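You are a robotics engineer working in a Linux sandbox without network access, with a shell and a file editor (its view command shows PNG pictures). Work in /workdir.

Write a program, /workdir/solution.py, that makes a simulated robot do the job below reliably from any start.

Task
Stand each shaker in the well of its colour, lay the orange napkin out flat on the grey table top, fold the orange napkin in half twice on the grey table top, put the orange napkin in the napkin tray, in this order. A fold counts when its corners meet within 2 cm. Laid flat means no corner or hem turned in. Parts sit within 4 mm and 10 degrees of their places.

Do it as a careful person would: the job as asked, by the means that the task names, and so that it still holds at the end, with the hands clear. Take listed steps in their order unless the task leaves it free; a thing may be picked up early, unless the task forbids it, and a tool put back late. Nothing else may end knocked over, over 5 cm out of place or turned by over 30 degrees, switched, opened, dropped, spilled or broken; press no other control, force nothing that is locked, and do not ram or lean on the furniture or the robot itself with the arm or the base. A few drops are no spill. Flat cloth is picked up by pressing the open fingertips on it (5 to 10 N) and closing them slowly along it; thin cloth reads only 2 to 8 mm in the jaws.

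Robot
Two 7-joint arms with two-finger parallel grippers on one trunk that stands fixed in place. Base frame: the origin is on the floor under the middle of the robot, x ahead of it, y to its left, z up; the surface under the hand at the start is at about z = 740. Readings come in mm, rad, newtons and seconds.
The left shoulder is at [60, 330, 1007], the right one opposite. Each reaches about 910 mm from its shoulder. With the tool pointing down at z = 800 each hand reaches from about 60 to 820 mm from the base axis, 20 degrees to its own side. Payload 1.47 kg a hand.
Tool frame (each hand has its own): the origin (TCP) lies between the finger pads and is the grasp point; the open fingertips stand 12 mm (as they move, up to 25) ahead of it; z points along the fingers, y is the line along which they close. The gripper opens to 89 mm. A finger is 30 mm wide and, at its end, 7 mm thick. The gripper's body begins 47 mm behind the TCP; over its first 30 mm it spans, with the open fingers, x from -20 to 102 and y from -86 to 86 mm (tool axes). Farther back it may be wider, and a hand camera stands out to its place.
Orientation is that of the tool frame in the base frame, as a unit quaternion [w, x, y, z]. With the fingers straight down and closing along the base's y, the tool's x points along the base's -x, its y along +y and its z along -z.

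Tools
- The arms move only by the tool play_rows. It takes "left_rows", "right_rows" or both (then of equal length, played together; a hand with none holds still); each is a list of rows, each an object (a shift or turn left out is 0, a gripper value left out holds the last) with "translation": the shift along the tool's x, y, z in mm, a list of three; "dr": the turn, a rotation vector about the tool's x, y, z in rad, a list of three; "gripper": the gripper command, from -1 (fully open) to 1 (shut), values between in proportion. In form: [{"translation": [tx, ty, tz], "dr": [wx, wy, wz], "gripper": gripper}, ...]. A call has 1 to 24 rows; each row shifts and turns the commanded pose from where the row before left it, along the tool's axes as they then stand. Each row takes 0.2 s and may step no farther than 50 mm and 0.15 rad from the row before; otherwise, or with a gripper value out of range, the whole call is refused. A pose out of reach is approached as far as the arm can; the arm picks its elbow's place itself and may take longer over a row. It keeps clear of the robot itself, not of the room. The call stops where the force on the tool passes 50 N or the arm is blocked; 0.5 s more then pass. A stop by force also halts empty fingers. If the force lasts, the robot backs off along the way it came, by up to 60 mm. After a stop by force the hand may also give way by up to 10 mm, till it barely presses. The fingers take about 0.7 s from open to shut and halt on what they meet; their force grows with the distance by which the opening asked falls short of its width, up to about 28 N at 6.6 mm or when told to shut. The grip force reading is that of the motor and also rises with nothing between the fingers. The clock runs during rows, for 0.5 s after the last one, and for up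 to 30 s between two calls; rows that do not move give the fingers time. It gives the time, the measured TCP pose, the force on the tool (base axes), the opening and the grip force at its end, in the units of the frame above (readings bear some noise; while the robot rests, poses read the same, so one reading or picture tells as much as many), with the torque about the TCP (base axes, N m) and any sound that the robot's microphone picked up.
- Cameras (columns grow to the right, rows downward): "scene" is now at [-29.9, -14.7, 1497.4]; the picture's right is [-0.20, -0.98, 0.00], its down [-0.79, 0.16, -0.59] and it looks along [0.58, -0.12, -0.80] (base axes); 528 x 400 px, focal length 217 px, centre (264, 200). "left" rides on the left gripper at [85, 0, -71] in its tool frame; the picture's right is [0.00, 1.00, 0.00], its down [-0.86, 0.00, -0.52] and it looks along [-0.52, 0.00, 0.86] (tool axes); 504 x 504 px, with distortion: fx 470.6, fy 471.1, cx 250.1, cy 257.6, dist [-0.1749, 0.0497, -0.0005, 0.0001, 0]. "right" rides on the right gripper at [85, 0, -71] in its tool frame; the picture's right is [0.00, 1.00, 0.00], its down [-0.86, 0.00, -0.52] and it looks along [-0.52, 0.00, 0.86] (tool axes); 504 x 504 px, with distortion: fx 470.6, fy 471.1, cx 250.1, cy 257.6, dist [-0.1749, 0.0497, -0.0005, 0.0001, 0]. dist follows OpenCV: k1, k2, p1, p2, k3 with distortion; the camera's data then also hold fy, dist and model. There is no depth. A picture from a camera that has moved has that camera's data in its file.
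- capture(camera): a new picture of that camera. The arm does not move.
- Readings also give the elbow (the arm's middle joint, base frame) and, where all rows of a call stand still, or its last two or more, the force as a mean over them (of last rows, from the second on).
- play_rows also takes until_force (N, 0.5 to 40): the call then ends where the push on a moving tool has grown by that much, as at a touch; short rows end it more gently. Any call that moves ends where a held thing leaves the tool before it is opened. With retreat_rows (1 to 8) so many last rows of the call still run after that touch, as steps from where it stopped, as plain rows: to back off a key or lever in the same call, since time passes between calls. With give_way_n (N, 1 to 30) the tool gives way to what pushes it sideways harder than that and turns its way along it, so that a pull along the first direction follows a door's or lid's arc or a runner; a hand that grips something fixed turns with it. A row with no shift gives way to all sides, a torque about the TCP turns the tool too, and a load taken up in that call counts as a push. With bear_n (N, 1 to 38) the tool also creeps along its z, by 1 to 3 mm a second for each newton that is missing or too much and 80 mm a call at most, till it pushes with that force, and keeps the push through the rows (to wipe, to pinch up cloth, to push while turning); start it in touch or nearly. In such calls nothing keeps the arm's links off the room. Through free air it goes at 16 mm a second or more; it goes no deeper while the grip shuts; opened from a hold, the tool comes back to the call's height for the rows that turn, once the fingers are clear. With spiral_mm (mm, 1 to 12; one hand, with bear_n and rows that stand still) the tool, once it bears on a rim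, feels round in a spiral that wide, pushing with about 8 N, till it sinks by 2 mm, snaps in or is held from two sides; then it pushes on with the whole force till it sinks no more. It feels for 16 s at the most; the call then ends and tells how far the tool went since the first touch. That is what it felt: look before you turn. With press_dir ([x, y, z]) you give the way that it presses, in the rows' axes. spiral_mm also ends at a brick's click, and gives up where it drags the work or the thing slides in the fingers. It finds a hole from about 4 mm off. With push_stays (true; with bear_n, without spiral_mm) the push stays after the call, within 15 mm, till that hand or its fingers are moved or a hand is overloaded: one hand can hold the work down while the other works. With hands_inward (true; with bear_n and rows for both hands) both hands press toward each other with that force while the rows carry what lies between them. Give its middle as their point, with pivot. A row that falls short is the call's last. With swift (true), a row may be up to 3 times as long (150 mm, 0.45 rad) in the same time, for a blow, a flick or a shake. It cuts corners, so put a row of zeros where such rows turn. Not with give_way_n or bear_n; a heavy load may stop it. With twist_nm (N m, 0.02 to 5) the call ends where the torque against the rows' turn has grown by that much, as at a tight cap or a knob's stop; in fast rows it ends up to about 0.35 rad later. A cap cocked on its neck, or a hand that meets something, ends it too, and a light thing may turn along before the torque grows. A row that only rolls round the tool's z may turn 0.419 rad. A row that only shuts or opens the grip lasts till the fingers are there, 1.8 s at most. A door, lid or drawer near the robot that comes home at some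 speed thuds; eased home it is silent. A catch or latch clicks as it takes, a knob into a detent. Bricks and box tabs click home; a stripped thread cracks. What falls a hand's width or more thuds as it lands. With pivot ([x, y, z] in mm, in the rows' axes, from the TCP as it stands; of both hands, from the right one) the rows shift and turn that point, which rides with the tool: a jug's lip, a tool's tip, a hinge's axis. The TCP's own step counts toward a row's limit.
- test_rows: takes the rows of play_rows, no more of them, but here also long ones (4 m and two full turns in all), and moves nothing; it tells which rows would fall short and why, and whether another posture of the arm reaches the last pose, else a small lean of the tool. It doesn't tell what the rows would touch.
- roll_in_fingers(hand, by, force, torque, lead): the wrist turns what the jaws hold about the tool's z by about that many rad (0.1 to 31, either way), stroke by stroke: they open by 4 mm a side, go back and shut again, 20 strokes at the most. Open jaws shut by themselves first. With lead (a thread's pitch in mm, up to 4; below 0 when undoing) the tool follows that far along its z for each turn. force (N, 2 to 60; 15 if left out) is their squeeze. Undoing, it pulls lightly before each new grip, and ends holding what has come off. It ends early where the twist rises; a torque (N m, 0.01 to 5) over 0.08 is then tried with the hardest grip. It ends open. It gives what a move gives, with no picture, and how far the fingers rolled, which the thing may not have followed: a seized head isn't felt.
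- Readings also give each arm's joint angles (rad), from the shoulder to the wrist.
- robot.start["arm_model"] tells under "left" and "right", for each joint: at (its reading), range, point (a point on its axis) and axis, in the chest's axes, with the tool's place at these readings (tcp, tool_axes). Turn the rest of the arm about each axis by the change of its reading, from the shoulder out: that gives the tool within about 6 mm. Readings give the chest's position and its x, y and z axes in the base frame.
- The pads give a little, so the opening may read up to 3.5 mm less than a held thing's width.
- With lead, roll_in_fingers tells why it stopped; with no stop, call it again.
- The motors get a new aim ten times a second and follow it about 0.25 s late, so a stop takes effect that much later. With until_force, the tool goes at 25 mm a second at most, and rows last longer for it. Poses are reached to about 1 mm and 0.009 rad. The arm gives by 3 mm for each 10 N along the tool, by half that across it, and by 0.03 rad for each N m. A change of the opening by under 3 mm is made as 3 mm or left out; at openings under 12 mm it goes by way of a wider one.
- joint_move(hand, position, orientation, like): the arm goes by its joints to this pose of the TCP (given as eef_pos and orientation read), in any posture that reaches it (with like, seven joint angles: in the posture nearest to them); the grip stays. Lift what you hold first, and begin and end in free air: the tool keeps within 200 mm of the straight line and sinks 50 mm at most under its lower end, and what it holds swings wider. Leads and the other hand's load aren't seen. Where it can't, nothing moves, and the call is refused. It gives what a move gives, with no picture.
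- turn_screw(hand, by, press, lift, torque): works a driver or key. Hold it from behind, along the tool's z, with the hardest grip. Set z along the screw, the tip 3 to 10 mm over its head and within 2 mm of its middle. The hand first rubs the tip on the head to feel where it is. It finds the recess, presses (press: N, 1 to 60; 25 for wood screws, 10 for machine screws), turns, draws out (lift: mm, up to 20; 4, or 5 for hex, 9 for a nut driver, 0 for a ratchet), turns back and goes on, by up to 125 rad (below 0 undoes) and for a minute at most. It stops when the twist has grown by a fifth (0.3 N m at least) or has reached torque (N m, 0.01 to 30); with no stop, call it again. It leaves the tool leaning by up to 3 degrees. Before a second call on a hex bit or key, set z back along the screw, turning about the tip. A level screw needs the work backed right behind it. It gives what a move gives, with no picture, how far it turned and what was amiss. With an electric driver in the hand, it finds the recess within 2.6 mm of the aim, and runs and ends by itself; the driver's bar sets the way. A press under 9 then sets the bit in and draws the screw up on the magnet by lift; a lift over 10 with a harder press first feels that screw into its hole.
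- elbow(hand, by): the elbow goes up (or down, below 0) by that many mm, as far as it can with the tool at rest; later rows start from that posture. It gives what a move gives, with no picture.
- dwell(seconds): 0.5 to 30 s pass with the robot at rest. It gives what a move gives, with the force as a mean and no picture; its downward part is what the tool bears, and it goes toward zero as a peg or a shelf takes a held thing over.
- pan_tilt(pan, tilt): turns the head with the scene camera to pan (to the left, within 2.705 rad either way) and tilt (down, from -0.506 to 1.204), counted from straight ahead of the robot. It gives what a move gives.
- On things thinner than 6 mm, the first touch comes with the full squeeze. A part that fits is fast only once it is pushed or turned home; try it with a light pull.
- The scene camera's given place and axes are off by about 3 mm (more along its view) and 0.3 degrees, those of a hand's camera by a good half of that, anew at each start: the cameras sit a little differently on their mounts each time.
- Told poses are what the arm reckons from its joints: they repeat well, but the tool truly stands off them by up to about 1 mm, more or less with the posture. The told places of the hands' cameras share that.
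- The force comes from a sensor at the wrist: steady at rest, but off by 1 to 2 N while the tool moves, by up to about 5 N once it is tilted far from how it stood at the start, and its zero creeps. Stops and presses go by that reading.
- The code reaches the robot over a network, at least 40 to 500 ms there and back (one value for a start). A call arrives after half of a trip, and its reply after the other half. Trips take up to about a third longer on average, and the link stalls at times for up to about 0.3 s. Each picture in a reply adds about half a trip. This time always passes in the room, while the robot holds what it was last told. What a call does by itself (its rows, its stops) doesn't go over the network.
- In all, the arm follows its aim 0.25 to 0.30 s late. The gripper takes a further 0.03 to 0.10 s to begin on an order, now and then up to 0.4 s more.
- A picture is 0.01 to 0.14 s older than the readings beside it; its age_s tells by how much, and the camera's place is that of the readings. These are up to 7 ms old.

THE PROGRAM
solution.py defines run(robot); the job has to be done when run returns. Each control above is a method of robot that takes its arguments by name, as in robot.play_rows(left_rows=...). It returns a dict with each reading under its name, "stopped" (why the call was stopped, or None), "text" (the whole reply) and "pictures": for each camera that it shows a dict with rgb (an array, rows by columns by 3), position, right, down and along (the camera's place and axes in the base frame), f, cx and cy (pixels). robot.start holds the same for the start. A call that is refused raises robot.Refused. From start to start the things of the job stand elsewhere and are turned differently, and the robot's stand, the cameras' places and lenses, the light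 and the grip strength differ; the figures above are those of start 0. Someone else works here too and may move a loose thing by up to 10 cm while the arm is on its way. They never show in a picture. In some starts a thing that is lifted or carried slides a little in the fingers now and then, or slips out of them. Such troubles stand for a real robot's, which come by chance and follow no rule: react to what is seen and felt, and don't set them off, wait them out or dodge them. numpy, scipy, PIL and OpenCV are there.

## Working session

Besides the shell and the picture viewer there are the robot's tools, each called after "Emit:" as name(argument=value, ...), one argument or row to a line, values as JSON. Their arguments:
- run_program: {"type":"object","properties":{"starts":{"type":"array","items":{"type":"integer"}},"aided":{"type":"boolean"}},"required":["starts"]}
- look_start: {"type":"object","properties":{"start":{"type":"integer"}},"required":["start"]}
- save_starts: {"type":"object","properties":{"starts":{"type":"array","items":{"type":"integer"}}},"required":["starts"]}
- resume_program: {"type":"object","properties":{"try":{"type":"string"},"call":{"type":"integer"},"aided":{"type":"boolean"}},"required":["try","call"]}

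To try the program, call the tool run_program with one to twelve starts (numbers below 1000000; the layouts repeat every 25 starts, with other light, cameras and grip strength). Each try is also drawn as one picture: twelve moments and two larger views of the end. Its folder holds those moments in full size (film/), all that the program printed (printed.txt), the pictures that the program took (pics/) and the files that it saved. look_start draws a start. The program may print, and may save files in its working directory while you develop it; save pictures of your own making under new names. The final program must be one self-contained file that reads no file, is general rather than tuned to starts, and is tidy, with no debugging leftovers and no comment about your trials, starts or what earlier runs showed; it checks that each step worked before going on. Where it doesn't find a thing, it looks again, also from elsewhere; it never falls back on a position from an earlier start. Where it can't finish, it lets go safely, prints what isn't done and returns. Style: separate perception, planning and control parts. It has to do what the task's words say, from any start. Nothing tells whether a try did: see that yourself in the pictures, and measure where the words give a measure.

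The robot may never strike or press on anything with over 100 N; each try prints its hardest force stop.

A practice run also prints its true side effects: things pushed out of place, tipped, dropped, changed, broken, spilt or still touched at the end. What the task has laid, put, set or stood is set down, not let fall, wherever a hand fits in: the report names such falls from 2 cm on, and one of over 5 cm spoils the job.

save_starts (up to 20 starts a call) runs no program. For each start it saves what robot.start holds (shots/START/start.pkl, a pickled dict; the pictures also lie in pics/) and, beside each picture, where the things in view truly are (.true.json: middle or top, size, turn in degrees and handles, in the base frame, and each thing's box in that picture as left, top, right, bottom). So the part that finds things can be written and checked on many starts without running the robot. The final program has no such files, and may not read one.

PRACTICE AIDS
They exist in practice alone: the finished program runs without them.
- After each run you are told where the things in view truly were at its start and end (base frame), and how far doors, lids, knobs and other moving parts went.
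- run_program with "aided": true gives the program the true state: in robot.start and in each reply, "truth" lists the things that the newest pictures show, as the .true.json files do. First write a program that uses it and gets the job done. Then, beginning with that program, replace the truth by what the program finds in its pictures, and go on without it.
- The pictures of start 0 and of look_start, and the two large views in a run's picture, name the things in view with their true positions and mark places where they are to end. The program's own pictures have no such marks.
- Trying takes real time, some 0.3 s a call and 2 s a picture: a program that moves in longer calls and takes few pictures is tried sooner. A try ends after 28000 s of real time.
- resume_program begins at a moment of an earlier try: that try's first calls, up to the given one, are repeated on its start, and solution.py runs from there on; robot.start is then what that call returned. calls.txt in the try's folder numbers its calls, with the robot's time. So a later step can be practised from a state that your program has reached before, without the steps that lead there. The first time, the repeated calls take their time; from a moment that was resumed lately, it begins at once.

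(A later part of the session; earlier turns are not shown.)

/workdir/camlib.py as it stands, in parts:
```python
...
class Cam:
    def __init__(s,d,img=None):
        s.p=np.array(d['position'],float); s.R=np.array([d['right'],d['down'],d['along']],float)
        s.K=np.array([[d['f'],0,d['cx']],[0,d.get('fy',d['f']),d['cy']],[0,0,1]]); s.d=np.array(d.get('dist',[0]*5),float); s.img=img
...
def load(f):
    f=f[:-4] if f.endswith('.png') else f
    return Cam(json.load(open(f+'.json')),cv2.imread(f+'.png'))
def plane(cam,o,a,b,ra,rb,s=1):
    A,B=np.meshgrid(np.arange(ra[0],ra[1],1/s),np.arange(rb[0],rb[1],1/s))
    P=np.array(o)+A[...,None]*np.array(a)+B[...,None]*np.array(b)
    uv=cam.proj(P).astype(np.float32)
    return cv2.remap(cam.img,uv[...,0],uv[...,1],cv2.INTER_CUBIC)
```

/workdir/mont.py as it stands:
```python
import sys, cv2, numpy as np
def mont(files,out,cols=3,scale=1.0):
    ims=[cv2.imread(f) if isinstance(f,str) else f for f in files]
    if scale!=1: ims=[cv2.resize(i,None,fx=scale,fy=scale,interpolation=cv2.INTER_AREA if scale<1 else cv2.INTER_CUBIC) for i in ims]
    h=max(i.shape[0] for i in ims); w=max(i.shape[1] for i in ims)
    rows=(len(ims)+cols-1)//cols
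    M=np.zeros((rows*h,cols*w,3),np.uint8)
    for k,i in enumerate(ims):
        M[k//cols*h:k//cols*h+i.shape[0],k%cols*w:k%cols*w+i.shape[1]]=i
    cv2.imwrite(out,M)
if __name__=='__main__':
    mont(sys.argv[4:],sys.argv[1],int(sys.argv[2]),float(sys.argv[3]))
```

View /workdir/r.png

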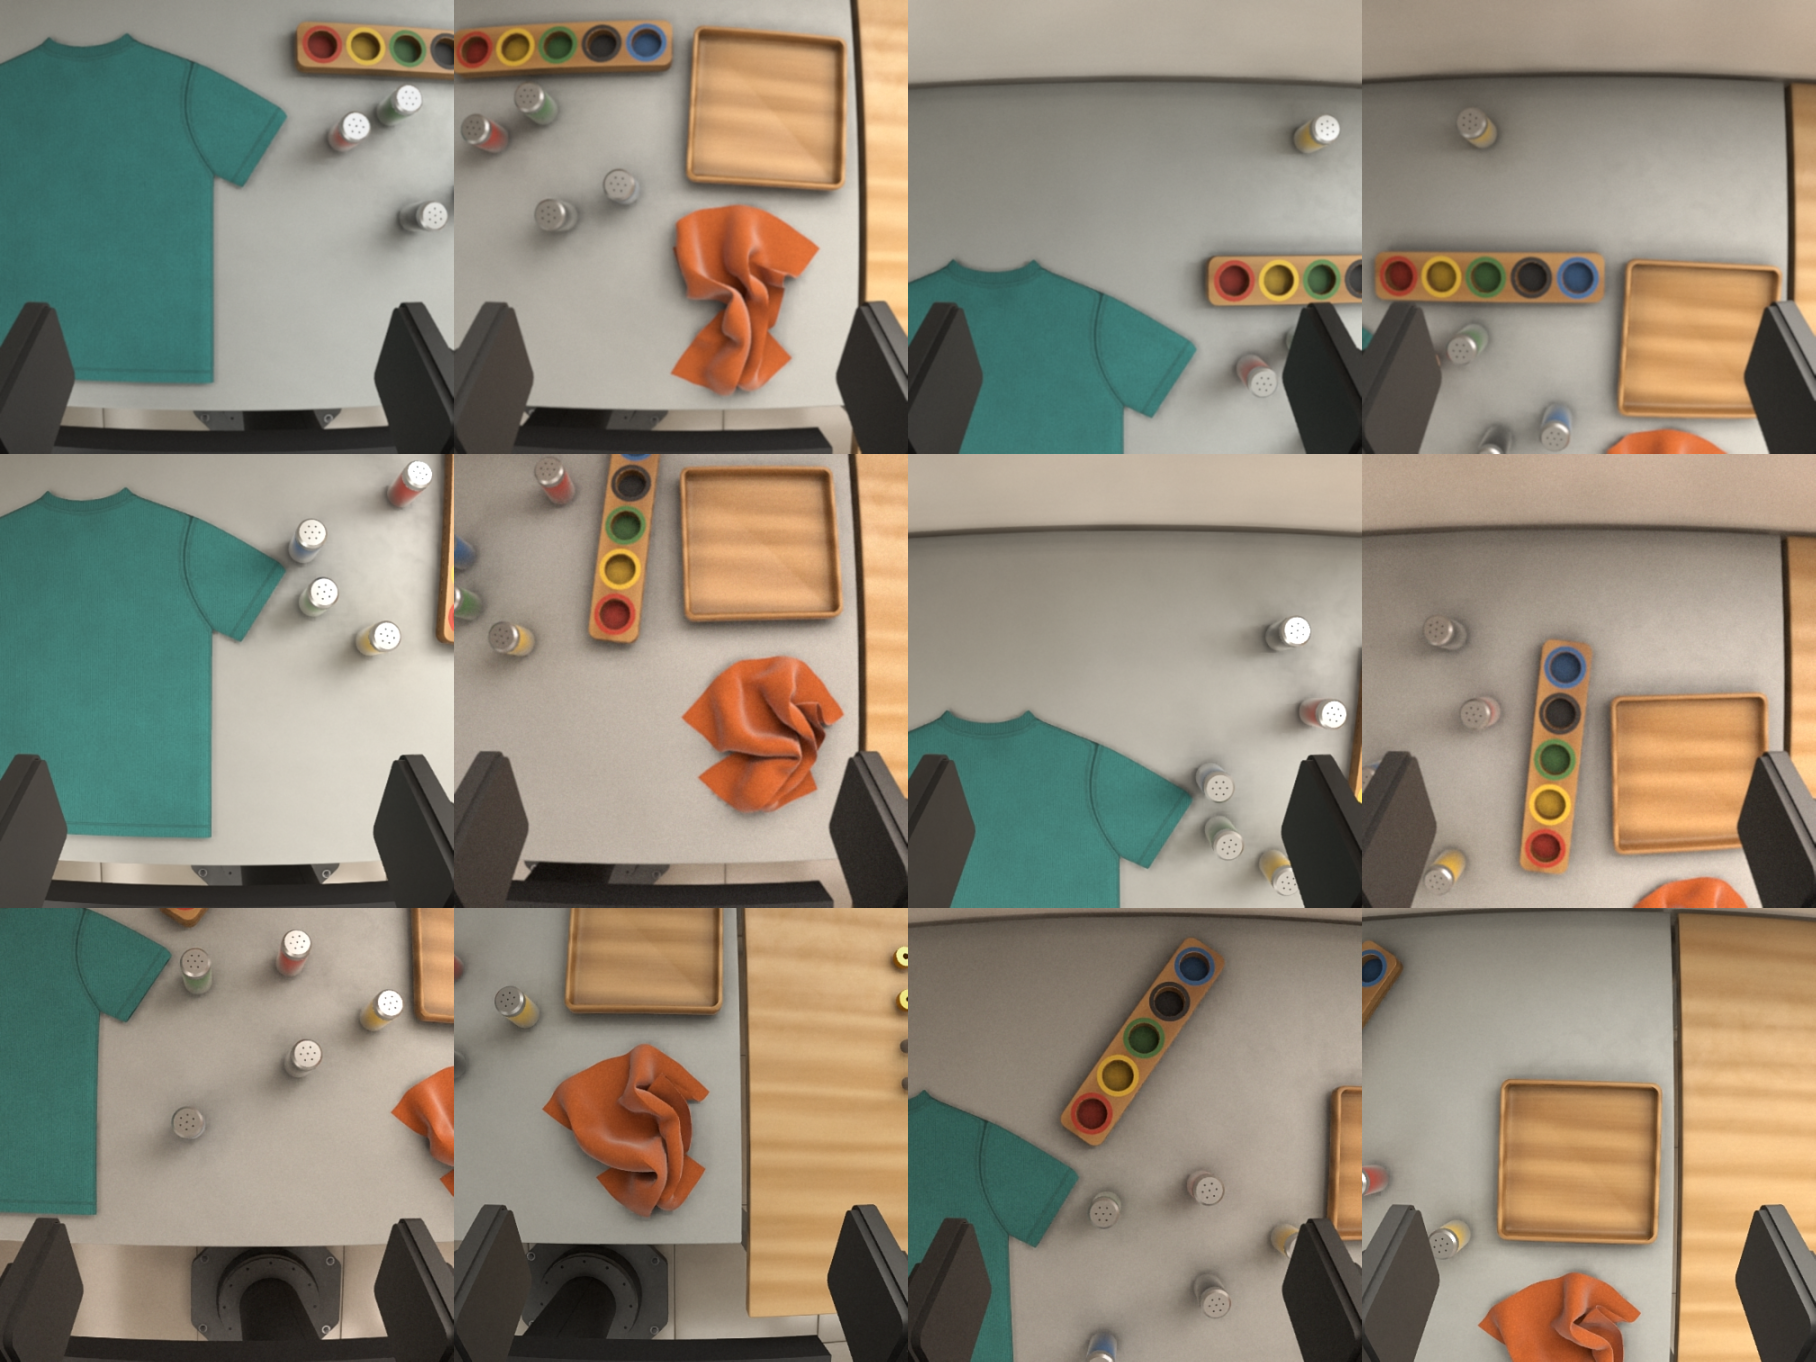

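```bash
cd /workdir; python3 - <<'E'
from camlib import *
from mont import mont
import math
c=load('runs/005_start0/pics/011_right')
a=math.radians(-49)
im=plane(c,[794,-65,762],[math.cos(a),math.sin(a),0],[math.sin(a),-math.cos(a),0],(-160,160),(-40,40),5)
for k in range(-160,161,10): cv2.line(im,((k+160)*5,195),((k+160)*5,205 if k%50 else 230),(255,255,255),1)
c=load('runs/005_start0/pics/029_right')
i2=plane(c,[479,-123,804],[0,-1,0],[-1,0,0],(-25,25),(-25,25),8)
c=load('runs/005_start0/pics/015_left')
i3=plane(c,[609,-213,772],[-1,0,0],[0,0,-1],(-25,25),(-40,40),5)
for i,s in((i2,8),):
    for k in range(-25,26,5): cv2.line(i,((k+25)*s,195),((k+25)*s,205),(0,0,255),1)
M=np.zeros((800,1600,3),np.uint8); M[:400]=im; M[400:,:400]=i2; M[400:,400:650]=i3
cv2.imwrite('r.png',M)
E
```

```text
(no output)
```

View /workdir/r.png

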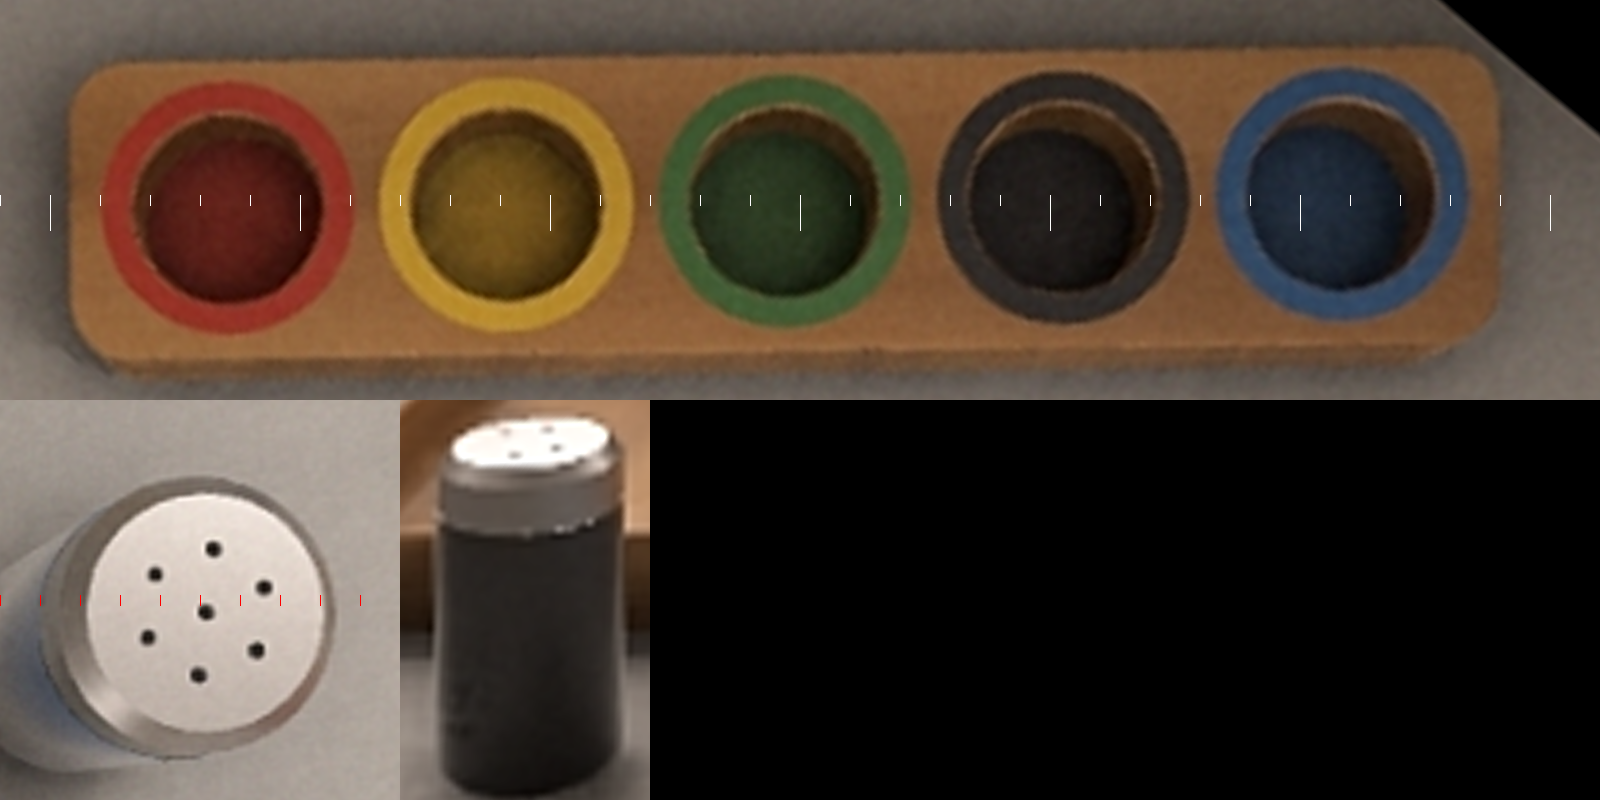

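```bash
cd /workdir; cat > src/a_head.py <<'E'
"""Stand the shakers in their wells, spread the napkin, fold it twice and lay it in the tray.

Lengths are in mm, angles in rad, forces in N; places are in the base frame unless named otherwise.
The file has five parts: geometry, perception, planning, control and the job's steps.
"""
import math
from dataclasses import dataclass, field

import cv2
import numpy as np
from scipy import ndimage
from scipy.optimize import linear_sum_assignment
from scipy.spatial.transform import Rotation

HANDS = ("left", "right")
TABLE_Z = 740.0

COLOURS = ("red", "yellow", "green", "black", "blue")   # the wells' order along the stand
SHAKER_RADIUS, SHAKER_HEIGHT = 18.0, 64.0
CAP_HOLE_CIRCLE = 8.0                                   # radius on which six of a cap's seven holes lie
STAND_SIZE = (288.0, 60.0)
STAND_TOP = TABLE_Z + 22.0
WELL_PITCH, WELL_RADIUS, RING_RADIUS = 56.0, 19.0, 25.3
WELL_FLOOR = TABLE_Z + 6.0
TRAY_SIZE = (196.0, 196.0)
TRAY_RIM, TRAY_FLOOR = TABLE_Z + 24.0, TABLE_Z + 5.0

FULL_GAP = 89.0
CAMERA_IN_TOOL = np.array([85.0, 0.0, -71.0])
CAMERA_PITCH = 0.546                                    # at this tilt of the tool its camera looks straight down
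UP = np.array([0.0, 0.0, 1.0])


class Trouble(Exception):
    """A step did not work out as planned."""


# ======================================================================================================
# Geometry
# ======================================================================================================

def norm(v):
    return float(np.linalg.norm(v))


def unit(v):
    v = np.asarray(v, float)
    return v / (np.linalg.norm(v) + 1e-12)


def heading(angle):
    return np.array([math.cos(angle), math.sin(angle)])


def azimuth(v):
    return math.atan2(v[1], v[0])


def left_of(v):
    return np.array([-v[1], v[0]])


def wrap(angle, period=2 * math.pi):
    return (angle + period / 2) % period - period / 2


def at_height(xy, z):
    """Points of the plan, given a height."""
    xy = np.asarray(xy, float)[..., :2]
    return np.concatenate([xy, np.full(xy.shape[:-1] + (1,), float(z))], axis=-1)


def turn_matrix(vector):
    return Rotation.from_rotvec(vector).as_matrix()


def turn_vector(matrix):
    return Rotation.from_matrix(matrix).as_rotvec()


def tool_frame(yaw, tilt=0.0):
    """Tool axes with the fingers down and the camera's side toward yaw; tilt swings the tips toward yaw."""
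    out = at_height(heading(yaw), 0.0)
    z = out * math.sin(tilt) - UP * math.cos(tilt)
    x = out * math.cos(tilt) + UP * math.sin(tilt)
    return np.column_stack([x, np.cross(z, x), z])


def camera_pose(place, yaw=0.0, tilt=CAMERA_PITCH):
    """The tool pose that brings the hand's camera to this place."""
    frame = tool_frame(yaw, tilt)
    return np.asarray(place, float) - frame @ CAMERA_IN_TOOL, frame


def tip_length(gap):
    """How far the fingertips stand ahead of the TCP; the fingers swing on links."""
    return math.sqrt(61.6 ** 2 - (gap / 2 - 6.0) ** 2) - 36.1


def gripper_boxes(gap):
    """The gripper as boxes (low corner, high corner) in the tool frame; the fingers' boxes come first."""
    tip, inner = tip_length(gap), gap / 2
    elbow_y, elbow_z = np.interp(gap, [0, 44, 89], [54, 73, 87]), np.interp(gap, [0, 44, 89], [-35, -46, -64])
    half = [((-16, inner, tip - 9), (16, inner + 7.5, tip)),
            ((-16, inner, tip - 40), (16, inner + 14.5, tip - 8)),
            ((-16, max(inner - 10, 0), -50), (16, inner + 17, tip - 40))]
    for share in (0.33, 0.66, 1.0):
        y = inner + 17 + share * (elbow_y - inner - 17)
        z = tip - 44 + (share - 0.33) * (elbow_z - tip + 44)
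        half.append(((-9, y - 16, z - 22), (9, y, z)))
    boxes = []
    for low, high in half:
        boxes += [(low, high), ((low[0], -high[1], low[2]), (high[0], -low[1], high[2]))]
    boxes += [((-26, -53, -100), (26, 53, -47)), ((-38, -50, -250), (38, 50, -100)),
              ((-58, -16, -121), (-30, 16, -79)), ((72, -14, -101), (109, 14, -64))]
    return [(np.array(low, float), np.array(high, float)) for low, high in boxes]


@dataclass
class Slab:
    """An upright box on the table: the stand or the tray."""
    centre: np.ndarray
    yaw: float
    size: tuple
    top: float

    def point(self, along, across=0.0):
        axis = heading(self.yaw)
        return self.centre + along * axis + across * left_of(axis)

    def distance(self, xy):
        """Signed distance in the plan from the outline."""
        axis = heading(self.yaw)
        offset = np.asarray(xy)[..., :2] - self.centre
        over = np.abs(np.stack([offset @ axis, offset @ left_of(axis)], -1)) - np.array(self.size) / 2
        return np.linalg.norm(np.maximum(over, 0), axis=-1) + np.minimum(over.max(-1), 0)


def well_of(stand, colour):
    return stand.point((COLOURS.index(colour) - 2) * WELL_PITCH)


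class Grid:
    """A raster over the plan; rows run along x and columns along y."""

    def __init__(self, low, high, step):
        self.low, self.step = np.array(low, float), float(step)
        axes = [np.arange(a, b + step / 2, step) for a, b in zip(low, high)]
        self.xy = np.stack(np.meshgrid(*axes, indexing="ij"), -1)
        self.shape = self.xy.shape[:2]

    @classmethod
    def around(cls, centre, half, step):
        return cls(np.asarray(centre)[:2] - half, np.asarray(centre)[:2] + half, step)

    def place(self, cells):
        return self.low + np.asarray(cells, float) * self.step

    def read(self, layer, xy, order=1):
        """The layer's values at points of the plan; zero outside the raster."""
        cells = (np.asarray(xy, float)[..., :2] - self.low) / self.step
        values = ndimage.map_coordinates(layer.astype(np.float32), cells.reshape(-1, 2).T, order=order)
        return values.reshape(cells.shape[:-1])


E
cat > src/b_percep.py <<'E'
# ======================================================================================================
# Perception
# ======================================================================================================

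SURVEY_GRID = Grid((130, -700), (1120, 560), 2.0)
HUE_BANDS = {"red": (-20, 10), "yellow": (40, 62), "green": (80, 150), "blue": (198, 240)}
PAINT = {"red": (0.62, 0.20, 0.17), "yellow": (0.76, 0.62, 0.20), "green": (0.27, 0.45, 0.23),
         "black": (0.20, 0.20, 0.20), "blue": (0.21, 0.36, 0.58), "wood": (0.62, 0.43, 0.25)}


class Picture:
    """A camera's picture with its geometry; a hand's own fingers are masked."""

    def __init__(self, data, tool=None, gap=FULL_GAP):
        self.rgb = np.asarray(data["rgb"], np.float32) / 255.0
        self.place = np.array(data["position"], float)
        self.axes = np.array([data["right"], data["down"], data["along"]], float)
        self.focal = np.array([data["f"], data.get("fy", data["f"])], float)
        self.centre = np.array([data["cx"], data["cy"]], float)
        self.lens = np.array(data.get("dist", np.zeros(5)), float)
        self.clear = np.ones(self.rgb.shape[:2], np.uint8)
        if tool is not None:
            self._mask_fingers(*tool, gap)

    def _mask_fingers(self, position, frame, gap):
        for low, high in gripper_boxes(gap)[:6]:
            corners = np.array(np.meshgrid(*zip(low - 1.0, high + 1.0))).reshape(3, -1).T
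            pixels = self.project(position + corners @ frame.T)
            cv2.fillConvexPoly(self.clear, cv2.convexHull(pixels.astype(np.int32)), 0)

    def project(self, points):
        local = (np.asarray(points, float) - self.place) @ self.axes.T
        x, y = np.moveaxis(np.clip(local[..., :2] / np.maximum(local[..., 2:], 1.0), -3, 3), -1, 0)
        k1, k2, p1, p2, k3 = self.lens
        r2 = x * x + y * y
        gain = 1 + r2 * (k1 + r2 * (k2 + r2 * k3))
        bent = np.stack([x * gain + 2 * p1 * x * y + p2 * (r2 + 2 * x * x),
                         y * gain + p1 * (r2 + 2 * y * y) + 2 * p2 * x * y], -1)
        return bent * self.focal + self.centre

    def sample(self, points):
        """The colours at an array of points (rows by columns by 3), and where they are in view."""
        pixels = self.project(points).astype(np.float32)
        colours = cv2.remap(self.rgb, pixels, None, cv2.INTER_LINEAR, borderMode=cv2.BORDER_REPLICATE)
        return colours, cv2.remap(self.clear, pixels, None, cv2.INTER_NEAREST) > 0

    def top_view(self, grid, z):
        return self.sample(at_height(grid.xy, z))

    def slide(self, point, z):
        """The point at height z on the same line of sight."""
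        ray = np.asarray(point) - self.place
        return self.place + ray * ((z - self.place[2]) / ray[..., 2:])

    def table_tint(self):
        """The colour that the grey table shows in this picture, with brightness 1."""
        colours, seen = self.top_view(Grid((340, -380), (900, 340), 8.0), TABLE_Z)
        colours = colours[seen]
        _, saturation, value = hsv(colours)
        tint = np.median(colours[(saturation < 0.33) & (value > 0.2) & (value < 0.97)], axis=0)
        return tint / tint.mean()


def hsv(colours):
    """Hue (degrees, -60 to 300), saturation and value."""
    colours = np.asarray(colours, np.float32)
    converted = cv2.cvtColor(colours.reshape(-1, 1, 3), cv2.COLOR_RGB2HSV).reshape(colours.shape)
    return (converted[..., 0] + 60) % 360 - 60, converted[..., 1], converted[..., 2]


def paint_mask(colours, name):
    hue, saturation, value = hsv(colours)
    low, high = HUE_BANDS[name]
    return (hue > low) & (hue < high) & (saturation > 0.3) & (value > 0.08)


def wood_mask(colours):
    hue, saturation, _ = hsv(colours)
    return (hue > 24) & (hue < 42) & (saturation > 0.25)


def mosaic(pictures, grid, z):
    """A top view from several pictures; each cell comes from the camera most nearly above it."""
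    colours = np.zeros(grid.shape + (3,), np.float32)
    best = np.full(grid.shape, np.inf)
    for picture in pictures:
        view, seen = picture.top_view(grid, z)
        slant = np.linalg.norm(grid.xy - picture.place[:2], axis=-1) / (picture.place[2] - z)
        better = seen & (slant < best)
        colours[better], best[better] = view[better], slant[better]
    return colours, np.isfinite(best)


def peak_offset(score, row, column):
    """The offset of a peak from its cell, by a parabola along each axis."""
    if not (0 < row < score.shape[0] - 1 and 0 < column < score.shape[1] - 1):
        return np.zeros(2)
    before = np.array([score[row - 1, column], score[row, column - 1]])
    after = np.array([score[row + 1, column], score[row, column + 1]])
    return 0.5 * (after - before) / np.maximum(2 * score[row, column] - before - after, 1e-6)


# ---- shakers -----------------------------------------------------------------------------------------

def cap_holes(turn):
    return np.array([np.zeros(2)] + [CAP_HOLE_CIRCLE * heading(turn + k * math.pi / 3) for k in range(6)])


def find_caps(picture, grid, z, threshold=0.6):
    """Upright caps at about height z, known by their seven holes: a list of (score, centre, turn)."""
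    colours, seen = picture.top_view(grid, z)
    grey = colours.mean(-1)
    blur = max(0.9, 1.1 * (picture.place[2] - z) / picture.focal[0])
    half = int(round(10.5 / grid.step))
    patch = Grid.around((0, 0), half * grid.step, grid.step).xy
    turns = np.arange(8) * math.pi / 24
    scores = []
    for turn in turns:
        spots = np.exp(-((patch[:, :, None] - cap_holes(turn)) ** 2).sum(-1) / (2 * blur ** 2)).sum(-1)
        scores.append(np.pad(cv2.matchTemplate(grey, -spots.astype(np.float32), cv2.TM_CCOEFF_NORMED), half))
    score = np.max(scores, axis=0) * ndimage.minimum_filter(seen, 2 * half - 3)
    peaks = (score > threshold) & (score == ndimage.maximum_filter(score, int(24 / grid.step)))
    return sorted(((float(score[r, c]), grid.place((r, c) + peak_offset(score, r, c)),
                    turns[np.argmax([s[r, c] for s in scores])]) for r, c in np.argwhere(peaks)),
                  key=lambda cap: -cap[0])


def measure_cap(picture, near, within):
    """A cap's centre in space from a close picture; its range follows from the size of the hole pattern."""
    caps = find_caps(picture, Grid.around(near, within + 12, 0.5), near[2], 0.45)
    if not caps:
        return None
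    _, centre, turn = caps[0]
    holes = []
    for hole in centre + cap_holes(turn):
        for _ in range(3):
            patch = Grid.around(hole, 2.6, 0.2)
            grey = picture.top_view(patch, near[2])[0].mean(-1)
            weight = np.maximum(0.75 * np.percentile(grey, 70) + 0.25 * grey.min() - grey, 0) + 1e-9
            hole = (patch.xy * weight[..., None]).sum((0, 1)) / weight.sum()
        holes.append(hole)
    centre = np.mean(holes, axis=0)
    size = np.linalg.norm(holes[1:] - centre, axis=1).mean() / CAP_HOLE_CIRCLE
    return picture.place + (at_height(centre, near[2]) - picture.place) / size


def body_colours(picture, cap, others):
    """The mean colour of the side that an upright shaker turns to the camera, and the weight of that view."""
    toward = picture.place - cap
    slant = norm(toward[:2]) / norm(toward)
    rim = np.array([cap[:2] + SHAKER_RADIUS * heading(azimuth(toward) + a) for a in np.linspace(-0.5, 0.5, 5)])
    points = np.array([at_height(rim, cap[2] - depth) for depth in np.linspace(21, 41, 6)])
    colours, seen = picture.sample(points)
    for other in others:
        for z in np.linspace(cap[2] - 41, other[2], 6):
            crossing = picture.slide(points, z)[..., :2]
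            seen &= (np.linalg.norm(crossing - other[:2], axis=-1) > SHAKER_RADIUS + 3) | (points[..., 2] > z)
    if seen.mean() < 0.3 or slant < 0.25:
        return np.ones(3), 0.0
    return np.median(colours[seen], axis=0), seen.mean() * slant ** 2


def colour_costs(colour):
    """How badly a shaker's colour fits each name of COLOURS."""
    hue, saturation, _ = (float(part[0]) for part in hsv([colour]))
    costs = []
    for name in COLOURS:
        if name == "black":
            costs.append(saturation - 0.2)
        else:
            off = math.radians(hue - float(hsv([PAINT[name]])[0][0]))
            costs.append(0.2 - saturation * (2 * math.exp(-(wrap(off) / 0.6) ** 2) - 1))
    return np.array(costs)


def name_shakers(pictures, caps, names):
    """Give each cap one of these colour names; caps whose colour fits none of them stay out."""
    if not caps or not names:
        return {}
    costs = []
    for index, cap in enumerate(caps):
        views = [body_colours(picture, cap, caps[:index] + caps[index + 1:]) for picture in pictures]
        total = sum(weight for _, weight in views)
        costs.append(sum(colour_costs(colour) * weight for colour, weight in views) / (total + 1e-3))
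    costs = np.array(costs)[:, [COLOURS.index(name) for name in names]]
    return {names[k]: caps[i] for i, k in zip(*linear_sum_assignment(costs)) if costs[i, k] < 0.15}


# ---- stand and tray ----------------------------------------------------------------------------------

def find_stand(pictures):
    """The stand, known by its row of coloured rings, or None."""
    grid = SURVEY_GRID
    colours, seen = mosaic(pictures, grid, STAND_TOP)
    radius = np.linalg.norm(Grid.around((0, 0), 26, grid.step).xy, axis=-1)
    ring = ((radius > WELL_RADIUS) & (radius < RING_RADIUS)).astype(np.float32)
    fits = {name: cv2.filter2D((paint_mask(colours, name) & seen).astype(np.float32), -1, ring / ring.sum())
            for name in HUE_BANDS}
    yaws = np.radians(np.arange(0, 360, 1.5))
    axes = np.stack([np.cos(yaws), np.sin(yaws)], -1)
    best_score, best = 1.3, None
    for anchor in ("yellow", "green", "blue"):
        fit = fits[anchor]
        for cell in np.argwhere((fit > 0.25) & (fit == ndimage.maximum_filter(fit, 9)))[:40]:
            centres = grid.place(cell) - axes * (COLOURS.index(anchor) - 2) * WELL_PITCH
            each = np.array([grid.read(fits[name], centres + axes * (COLOURS.index(name) - 2) * WELL_PITCH)
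                             for name in fits])
            score = np.sort(each, axis=0)[:-1].sum(0) + 0.5 * each.max(0)
            k = int(score.argmax())
            if score[k] > best_score:
                best_score, best = score[k], Slab(centres[k], float(yaws[k]), STAND_SIZE, STAND_TOP)
    return best


def measure_ring(picture, near, colour):
    """The centre of a well's ring from its outer edge, or None if too little of that is in view."""
    angles = np.linspace(0, 2 * math.pi, 90, endpoint=False)
    rays = np.stack([np.cos(angles), np.sin(angles)], -1)
    contrast = unit(np.subtract(PAINT["wood"], PAINT[colour]) - 0.5 * np.mean(np.subtract(PAINT["wood"], PAINT[colour])))
    centre = np.array(near[:2], float)
    for spread in (4.5, 2.5, 1.5):
        radii = RING_RADIUS + np.arange(-spread - 1, spread + 1.01, 0.25)
        colours, seen = picture.sample(at_height(centre + rays[:, None] * radii[:, None], STAND_TOP))
        slope = ndimage.gaussian_filter1d(colours @ contrast, 2.0, axis=1, order=1)[:, 4:-4]
        edge, strength = radii[4:-4][slope.argmax(1)], slope.max(1)
        usable = seen.all(1) & (strength > 0.3 * np.percentile(strength, 80))
        terms = np.column_stack([rays, np.ones(len(rays))])
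        fit = np.zeros(3)
        for scale in (spread, spread / 2, spread / 4, 0.4):
            weight = usable / (1 + ((edge - RING_RADIUS - terms @ fit) / scale) ** 2)
            fit = np.linalg.lstsq(np.vstack([terms * weight[:, None], [0, 0, 3.0]]),
                                  np.append((edge - RING_RADIUS) * weight, 0), rcond=None)[0]
        centre += fit[:2]
    agreeing = usable & (np.abs(edge - RING_RADIUS - terms @ fit) < 0.6)
    return centre if agreeing.mean() > 0.4 and abs(fit[2]) < 1.2 else None


def find_tray(pictures, table):
    """The tray, known as a wooden square with a rim that stands on the grey table, or None."""
    grid = SURVEY_GRID
    colours, seen = mosaic(pictures, grid, TRAY_RIM)
    wood = ndimage.binary_opening(wood_mask(colours) & seen & (table.margin(grid.xy) > 0), iterations=2)
    inner = cv2.distanceTransform(ndimage.binary_fill_holes(wood).astype(np.uint8), cv2.DIST_L2, 5) * grid.step
    labels, count = ndimage.label(inner > 0.3 * TRAY_SIZE[0])
    for label in range(1, count + 1):
        core = grid.xy[labels == label]
        centre, size, degrees = cv2.minAreaRect(core.astype(np.float32))
        if max(abs(side - 0.4 * TRAY_SIZE[0]) for side in size) < 22:
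            return Slab(np.array(centre), wrap(math.radians(degrees), math.pi / 2), TRAY_SIZE, TRAY_RIM)
    return None


# ---- table -------------------------------------------------------------------------------------------

@dataclass
class Table:
    """The grey top between its front, back and right edges; each is (inward normal, offset)."""
    front: tuple
    back: tuple
    right: tuple

    def margin(self, xy):
        return np.min([np.asarray(xy)[..., :2] @ n - d for n, d in (self.front, self.back, self.right)], axis=0)


def find_table(pictures):
    """The table's edges: from the middle outward, the first straight lines at which the grey top ends."""
    grid = SURVEY_GRID
    colours, seen = mosaic(pictures, grid, TABLE_Z)
    colours = cv2.GaussianBlur(colours, (0, 0), 0.8)
    _, saturation, value = hsv(colours)
    grey = seen & (saturation < 0.16) & (value > 0.5 * np.median(value[seen]))
    middle = np.array([600.0, -50.0])
    logs = np.log(colours + 0.02)

    def edge(outward, reach):
        axis, sign = int(abs(outward[1])), int(sum(outward))
        inside, outside = (np.roll(logs, shift, axis) for shift in (2 * sign, -2 * sign))
        change = outside - inside
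        sharp = np.abs(change).max(-1) + 3 * np.ptp(change, axis=-1) > 0.2
        backed = np.roll(grey, 5 * sign, axis) & np.roll(grey, 12 * sign, axis) & np.roll(seen, -3 * sign, axis)
        points = grid.xy[sharp & backed] - middle
        bins = np.arange(reach[0], reach[1], 2.0)
        lines = []
        for skew in np.radians(np.arange(-12, 12.1, 0.5)):
            normal = heading(azimuth(outward) + skew)
            votes = ndimage.uniform_filter1d(np.histogram(points @ normal, bins)[0].astype(float), 3)
            lines += [(votes[k], normal, bins[k] + 1) for k in np.flatnonzero(votes > 30)]
        if not lines:
            raise Trouble("an edge of the table is not in view")
        most = max(votes for votes, _, _ in lines)
        nearest = min(offset for votes, _, offset in lines if votes > 0.6 * most)
        _, normal, offset = max((line for line in lines if line[2] < nearest + 8), key=lambda line: line[0])
        return -normal, float(-normal @ middle - offset)

    return Table(edge((-1, 0), (200, 460)), edge((1, 0), (220, 510)), edge((0, -1), (150, 640)))


E
cat > offl.py <<'E'
import json, glob, cv2, numpy as np, os
exec(open('/workdir/src/a_head.py').read()); exec(open('/workdir/src/b_percep.py').read())
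def loadpic(f,gap=89,tint=None):
    f=f[:-4] if f.endswith('.png') else f
    d=json.load(open(f+'.json')); d['rgb']=cv2.imread(f+'.png')[...,::-1]
    tool=None
    if 'scene' not in f:
        C=np.array([[0,1,0],[-0.856,0,-0.517],[-0.517,0,0.856]]); A=np.array([d['right'],d['down'],d['along']])
        R=A.T@C; tool=(np.array(d['position'])-R@CAMERA_IN_TOOL,R)
    p=Picture(d,tool,gap)
    p.rgb/= (p.table_tint() if tint is None else tint).astype(np.float32)
    return p
def truth(s):
    T={}
    for c in ('scene','left','right'):
        for th in json.load(open(f'/workdir/shots/{s%25}/pics/000_{c}.true.json'))['things']:
            T[th['name']+('_top' if 'top' in th else '')]=th
    return T
NAMES=dict(zip(COLOURS,['paprika shaker','garlic shaker','parsley shaker','pepper shaker','sea salt shaker']))
def save(f,im):
    im=np.asarray(im)
    if im.dtype!=np.uint8: im=(np.clip(im,0,1)*255).astype(np.uint8)
    if im.ndim==3: im=im[...,::-1]
    cv2.imwrite(f,im[::-1,::-1])
E
cat > t1.py <<'E'
from offl import *
import time
for s in (1,2,3,5,9,12,18,23):
    fs=sorted(glob.glob(f'runs/007_start{s}/pics/*.png'))
    P=[loadpic(f) for f in fs[3:]]; T=truth(s); t0=time.time()
    tab=find_table(P[1:]); st=find_stand(P[1:]); tr=find_tray(P[1:],tab)
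    tt=T['grey table top_top']['top']
    print(s,'table',[(np.round(n,2).tolist(),round(d-e,1)) for (n,d),e in zip((tab.front,tab.back,tab.right),(tt[0]-350,-tt[0]-350,tt[1]-655))])
    print('  stand',np.round(st.centre-T['cruet stand']['centre'][:2],1),round(math.degrees(wrap(st.yaw-math.radians(T['cruet stand']['yaw']))),1),'tray',tr and (np.round(tr.centre-T['napkin tray']['centre'][:2],1),round(math.degrees(wrap(tr.yaw-math.radians(T['napkin tray']['yaw']),math.pi/2)),1)))
    caps=[]
    for p in P[1:]:
        for sc,c,_ in find_caps(p,Grid.around(p.place,290,0.8),804,0.45):
            e=min(norm(c-T[n]['centre'][:2]) for n in NAMES.values())
            print('   (%.2f %.1f)'%(sc,e),end='')
            if sc>0.6 and all(norm(c-k[:2])>20 for k in caps): caps.append(at_height(c,804))
    print()
    nm=name_shakers(P,caps,list(COLOURS))
    print('  ',{k:round(norm(v[:2]-T[NAMES[k]]['centre'][:2]),1) for k,v in nm.items()},round(time.time()-t0,1))
    print('  ',[[None if (r:=measure_ring(p,well_of(st,c),c)) is None else np.round(r-well_of(st,c),1).tolist() for c in COLOURS] for p in P[3:]])
E
python3 t1.py
```

```text
1 table [([1.0, -0.0], -9.0), ([-1.0, -0.0], -9.0), ([-0.01, 1.0], -10.2)]
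  stand [1. 2.] 0.0 tray (array([-0.2,  3.8]), 0.6)
   (0.89 2.0)   (0.87 1.5)   (0.84 1.9)   (0.93 3.3)   (0.92 3.4)   (0.88 2.4)   (0.79 2.3)   (0.93 2.1)   (0.87 2.0)
   {'yellow': 2.0, 'green': 1.5, 'blue': 1.9, 'black': 2.4, 'red': 2.3} 1.3
   [[[1.2, -0.5], [0.7, -0.4], [0.3, -0.3], [-0.0, -0.3], [-0.5, -0.2]], [[-0.4, 1.1], [-0.6, 1.0], [-0.8, 1.1], [-1.1, 1.1], None]]
2 table [([1.0, -0.0], -9.0), ([-1.0, -0.01], -8.5), ([-0.05, 1.0], 187.7)]
  stand [1. 4.] -0.5 tray None
   (0.89 1.6)   (0.84 2.3)   (0.85 4.8)   (0.80 4.8)   (0.79 5.4)   (0.86 3.4)   (0.85 4.4)
   {'red': 1.6, 'yellow': 2.3, 'green': 4.8, 'blue': 4.8, 'black': 4.4} 1.2
   [[[-1.2, -2.3], [-0.4, -2.1], [0.4, -1.9], [1.3, -1.7], None], [[-1.2, 1.6], [-0.5, 0.9], [0.1, 0.4], [0.8, -0.0], [1.4, -0.4]]]
3 table [([1.0, -0.0], -9.0), ([-1.0, -0.0], -7.0), ([0.03, 1.0], 230.7)]
  stand [-1. -1.] 0.0 tray None
   (0.93 1.1)   (0.92 1.0)   (0.86 1.1)   (0.89 1.5)   (0.88 1.5)   (0.87 1.3)   (0.85 1.1)   (0.94 0.5)   (0.67 0.4)   (0.93 1.4)   (0.90 1.9)   (0.84 1.5)
   {'green': 1.1, 'red': 1.0, 'black': 1.1, 'blue': 1.1, 'yellow': 0.4} 1.2
   [[[1.0, 1.2], [1.1, 1.0], [1.2, 0.9], [1.2, 0.9], None], [[0.7, -0.5], [1.0, -0.4], [1.1, -0.3], [1.2, -0.2], [1.3, -0.3]]]
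5 table [([1.0, -0.0], -9.0), ([-1.0, -0.0], -7.0), ([-0.03, 1.0], 205.3)]
  stand [-1.6  0.5] 0.0 tray None
   (0.87 2.2)   (0.85 1.9)   (0.77 1.9)   (0.73 2.3)   (0.92 0.7)   (0.85 0.9)   (0.82 1.0)   (0.86 2.6)   (0.84 3.1)   (0.50 8.9)
   {'red': 2.2, 'green': 1.9, 'yellow': 1.9, 'blue': 2.3, 'black': 0.7} 1.3
   [[[2.6, 1.6], [2.4, 1.8], [2.2, 2.0], [2.0, 2.2], None], [[0.7, -0.6], [0.6, -0.5], [0.4, -0.5], [0.2, -0.3], [0.0, -0.2]]]
9 table [([1.0, 0.01], -9.5), ([-1.0, 0.01], -9.4), ([0.01, 1.0], -5.8)]
  stand [0.7 1.1] 0.0 tray (array([-0.6,  3. ]), -0.5)
   (0.89 1.9)   (0.85 2.8)   (0.84 2.0)   (0.81 1.6)   (0.87 1.2)   (0.86 1.0)   (0.94 2.6)   (0.90 3.9)   (0.83 2.3)   (0.78 2.3)   (0.48 16.5)   (0.90 0.7)   (0.88 1.3)   (0.57 6.9)
   {'yellow': 1.9, 'green': 2.8, 'blue': 2.0, 'red': 1.6, 'black': 2.3} 1.2
   [[None, None, None, None, None], [[0.1, 1.1], [0.1, 0.6], [0.0, 0.3], [-0.1, -0.2], [-0.2, -0.5]]]
12 table [([1.0, 0.01], -7.5), ([-1.0, -0.01], -8.5), ([-0.2, 0.98], 182.4)]
  stand [ 2. -1.] -0.5 tray None
   (0.84 2.9)   (0.91 2.5)   (0.86 2.2)   (0.80 1.3)   (0.89 2.2)   (0.88 2.8)   (0.88 3.6)   (0.88 3.4)   (0.83 3.2)
   {'blue': 2.9, 'black': 2.2, 'green': 1.3, 'yellow': 2.2, 'red': 3.2} 1.3
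   [[[-2.9, -2.6], None, None, None, None], [[0.4, -0.8], [0.4, -0.5], [0.2, -0.1], [0.2, 0.1], [0.1, 0.3]]]
18 table [([1.0, -0.01], -8.6), ([-1.0, 0.01], -7.4), ([0.01, 1.0], -7.8)]
  stand [ 4. -3.] 0.0 tray (array([-2.,  1.]), 0.0)
   (0.86 3.8)   (0.86 3.2)   (0.85 3.7)   (0.82 4.0)   (0.80 3.7)   (0.89 0.9)   (0.89 3.5)   (0.88 3.7)   (0.86 4.2)   (0.85 2.9)   (0.83 4.1)   (0.94 1.5)
   {'green': 3.8, 'blue': 3.2, 'black': 3.7, 'red': 4.0, 'yellow': 3.7} 1.2
   [[[-1.8, 1.2], [-1.5, 0.9], [-1.3, 0.7], [-1.1, 0.4], [-0.8, 0.2]], [[-4.7, 4.2], None, None, None, None]]
23 table [([1.0, 0.01], -9.5), ([-1.0, -0.0], -5.0), ([-0.01, 1.0], -16.2)]
  stand [-2.8 -1.7] 0.5 tray (array([0.4, 2.1]), 0.3)
   (0.89 5.2)   (0.88 4.5)   (0.84 4.4)   (0.84 3.7)   (0.79 5.5)   (0.91 1.8)   (0.90 3.0)   (0.88 3.2)   (0.81 4.1)   (0.49 6.8)
   {'yellow': 5.2, 'green': 4.5, 'black': 4.4, 'blue': 3.7, 'red': 5.5} 1.2
   [[[-0.0, 0.8], [-0.5, 0.6], [-0.8, 0.5], [-1.3, 0.3], [-1.6, 0.1]], [None, None, None, None, [2.8, 2.4]]]
```

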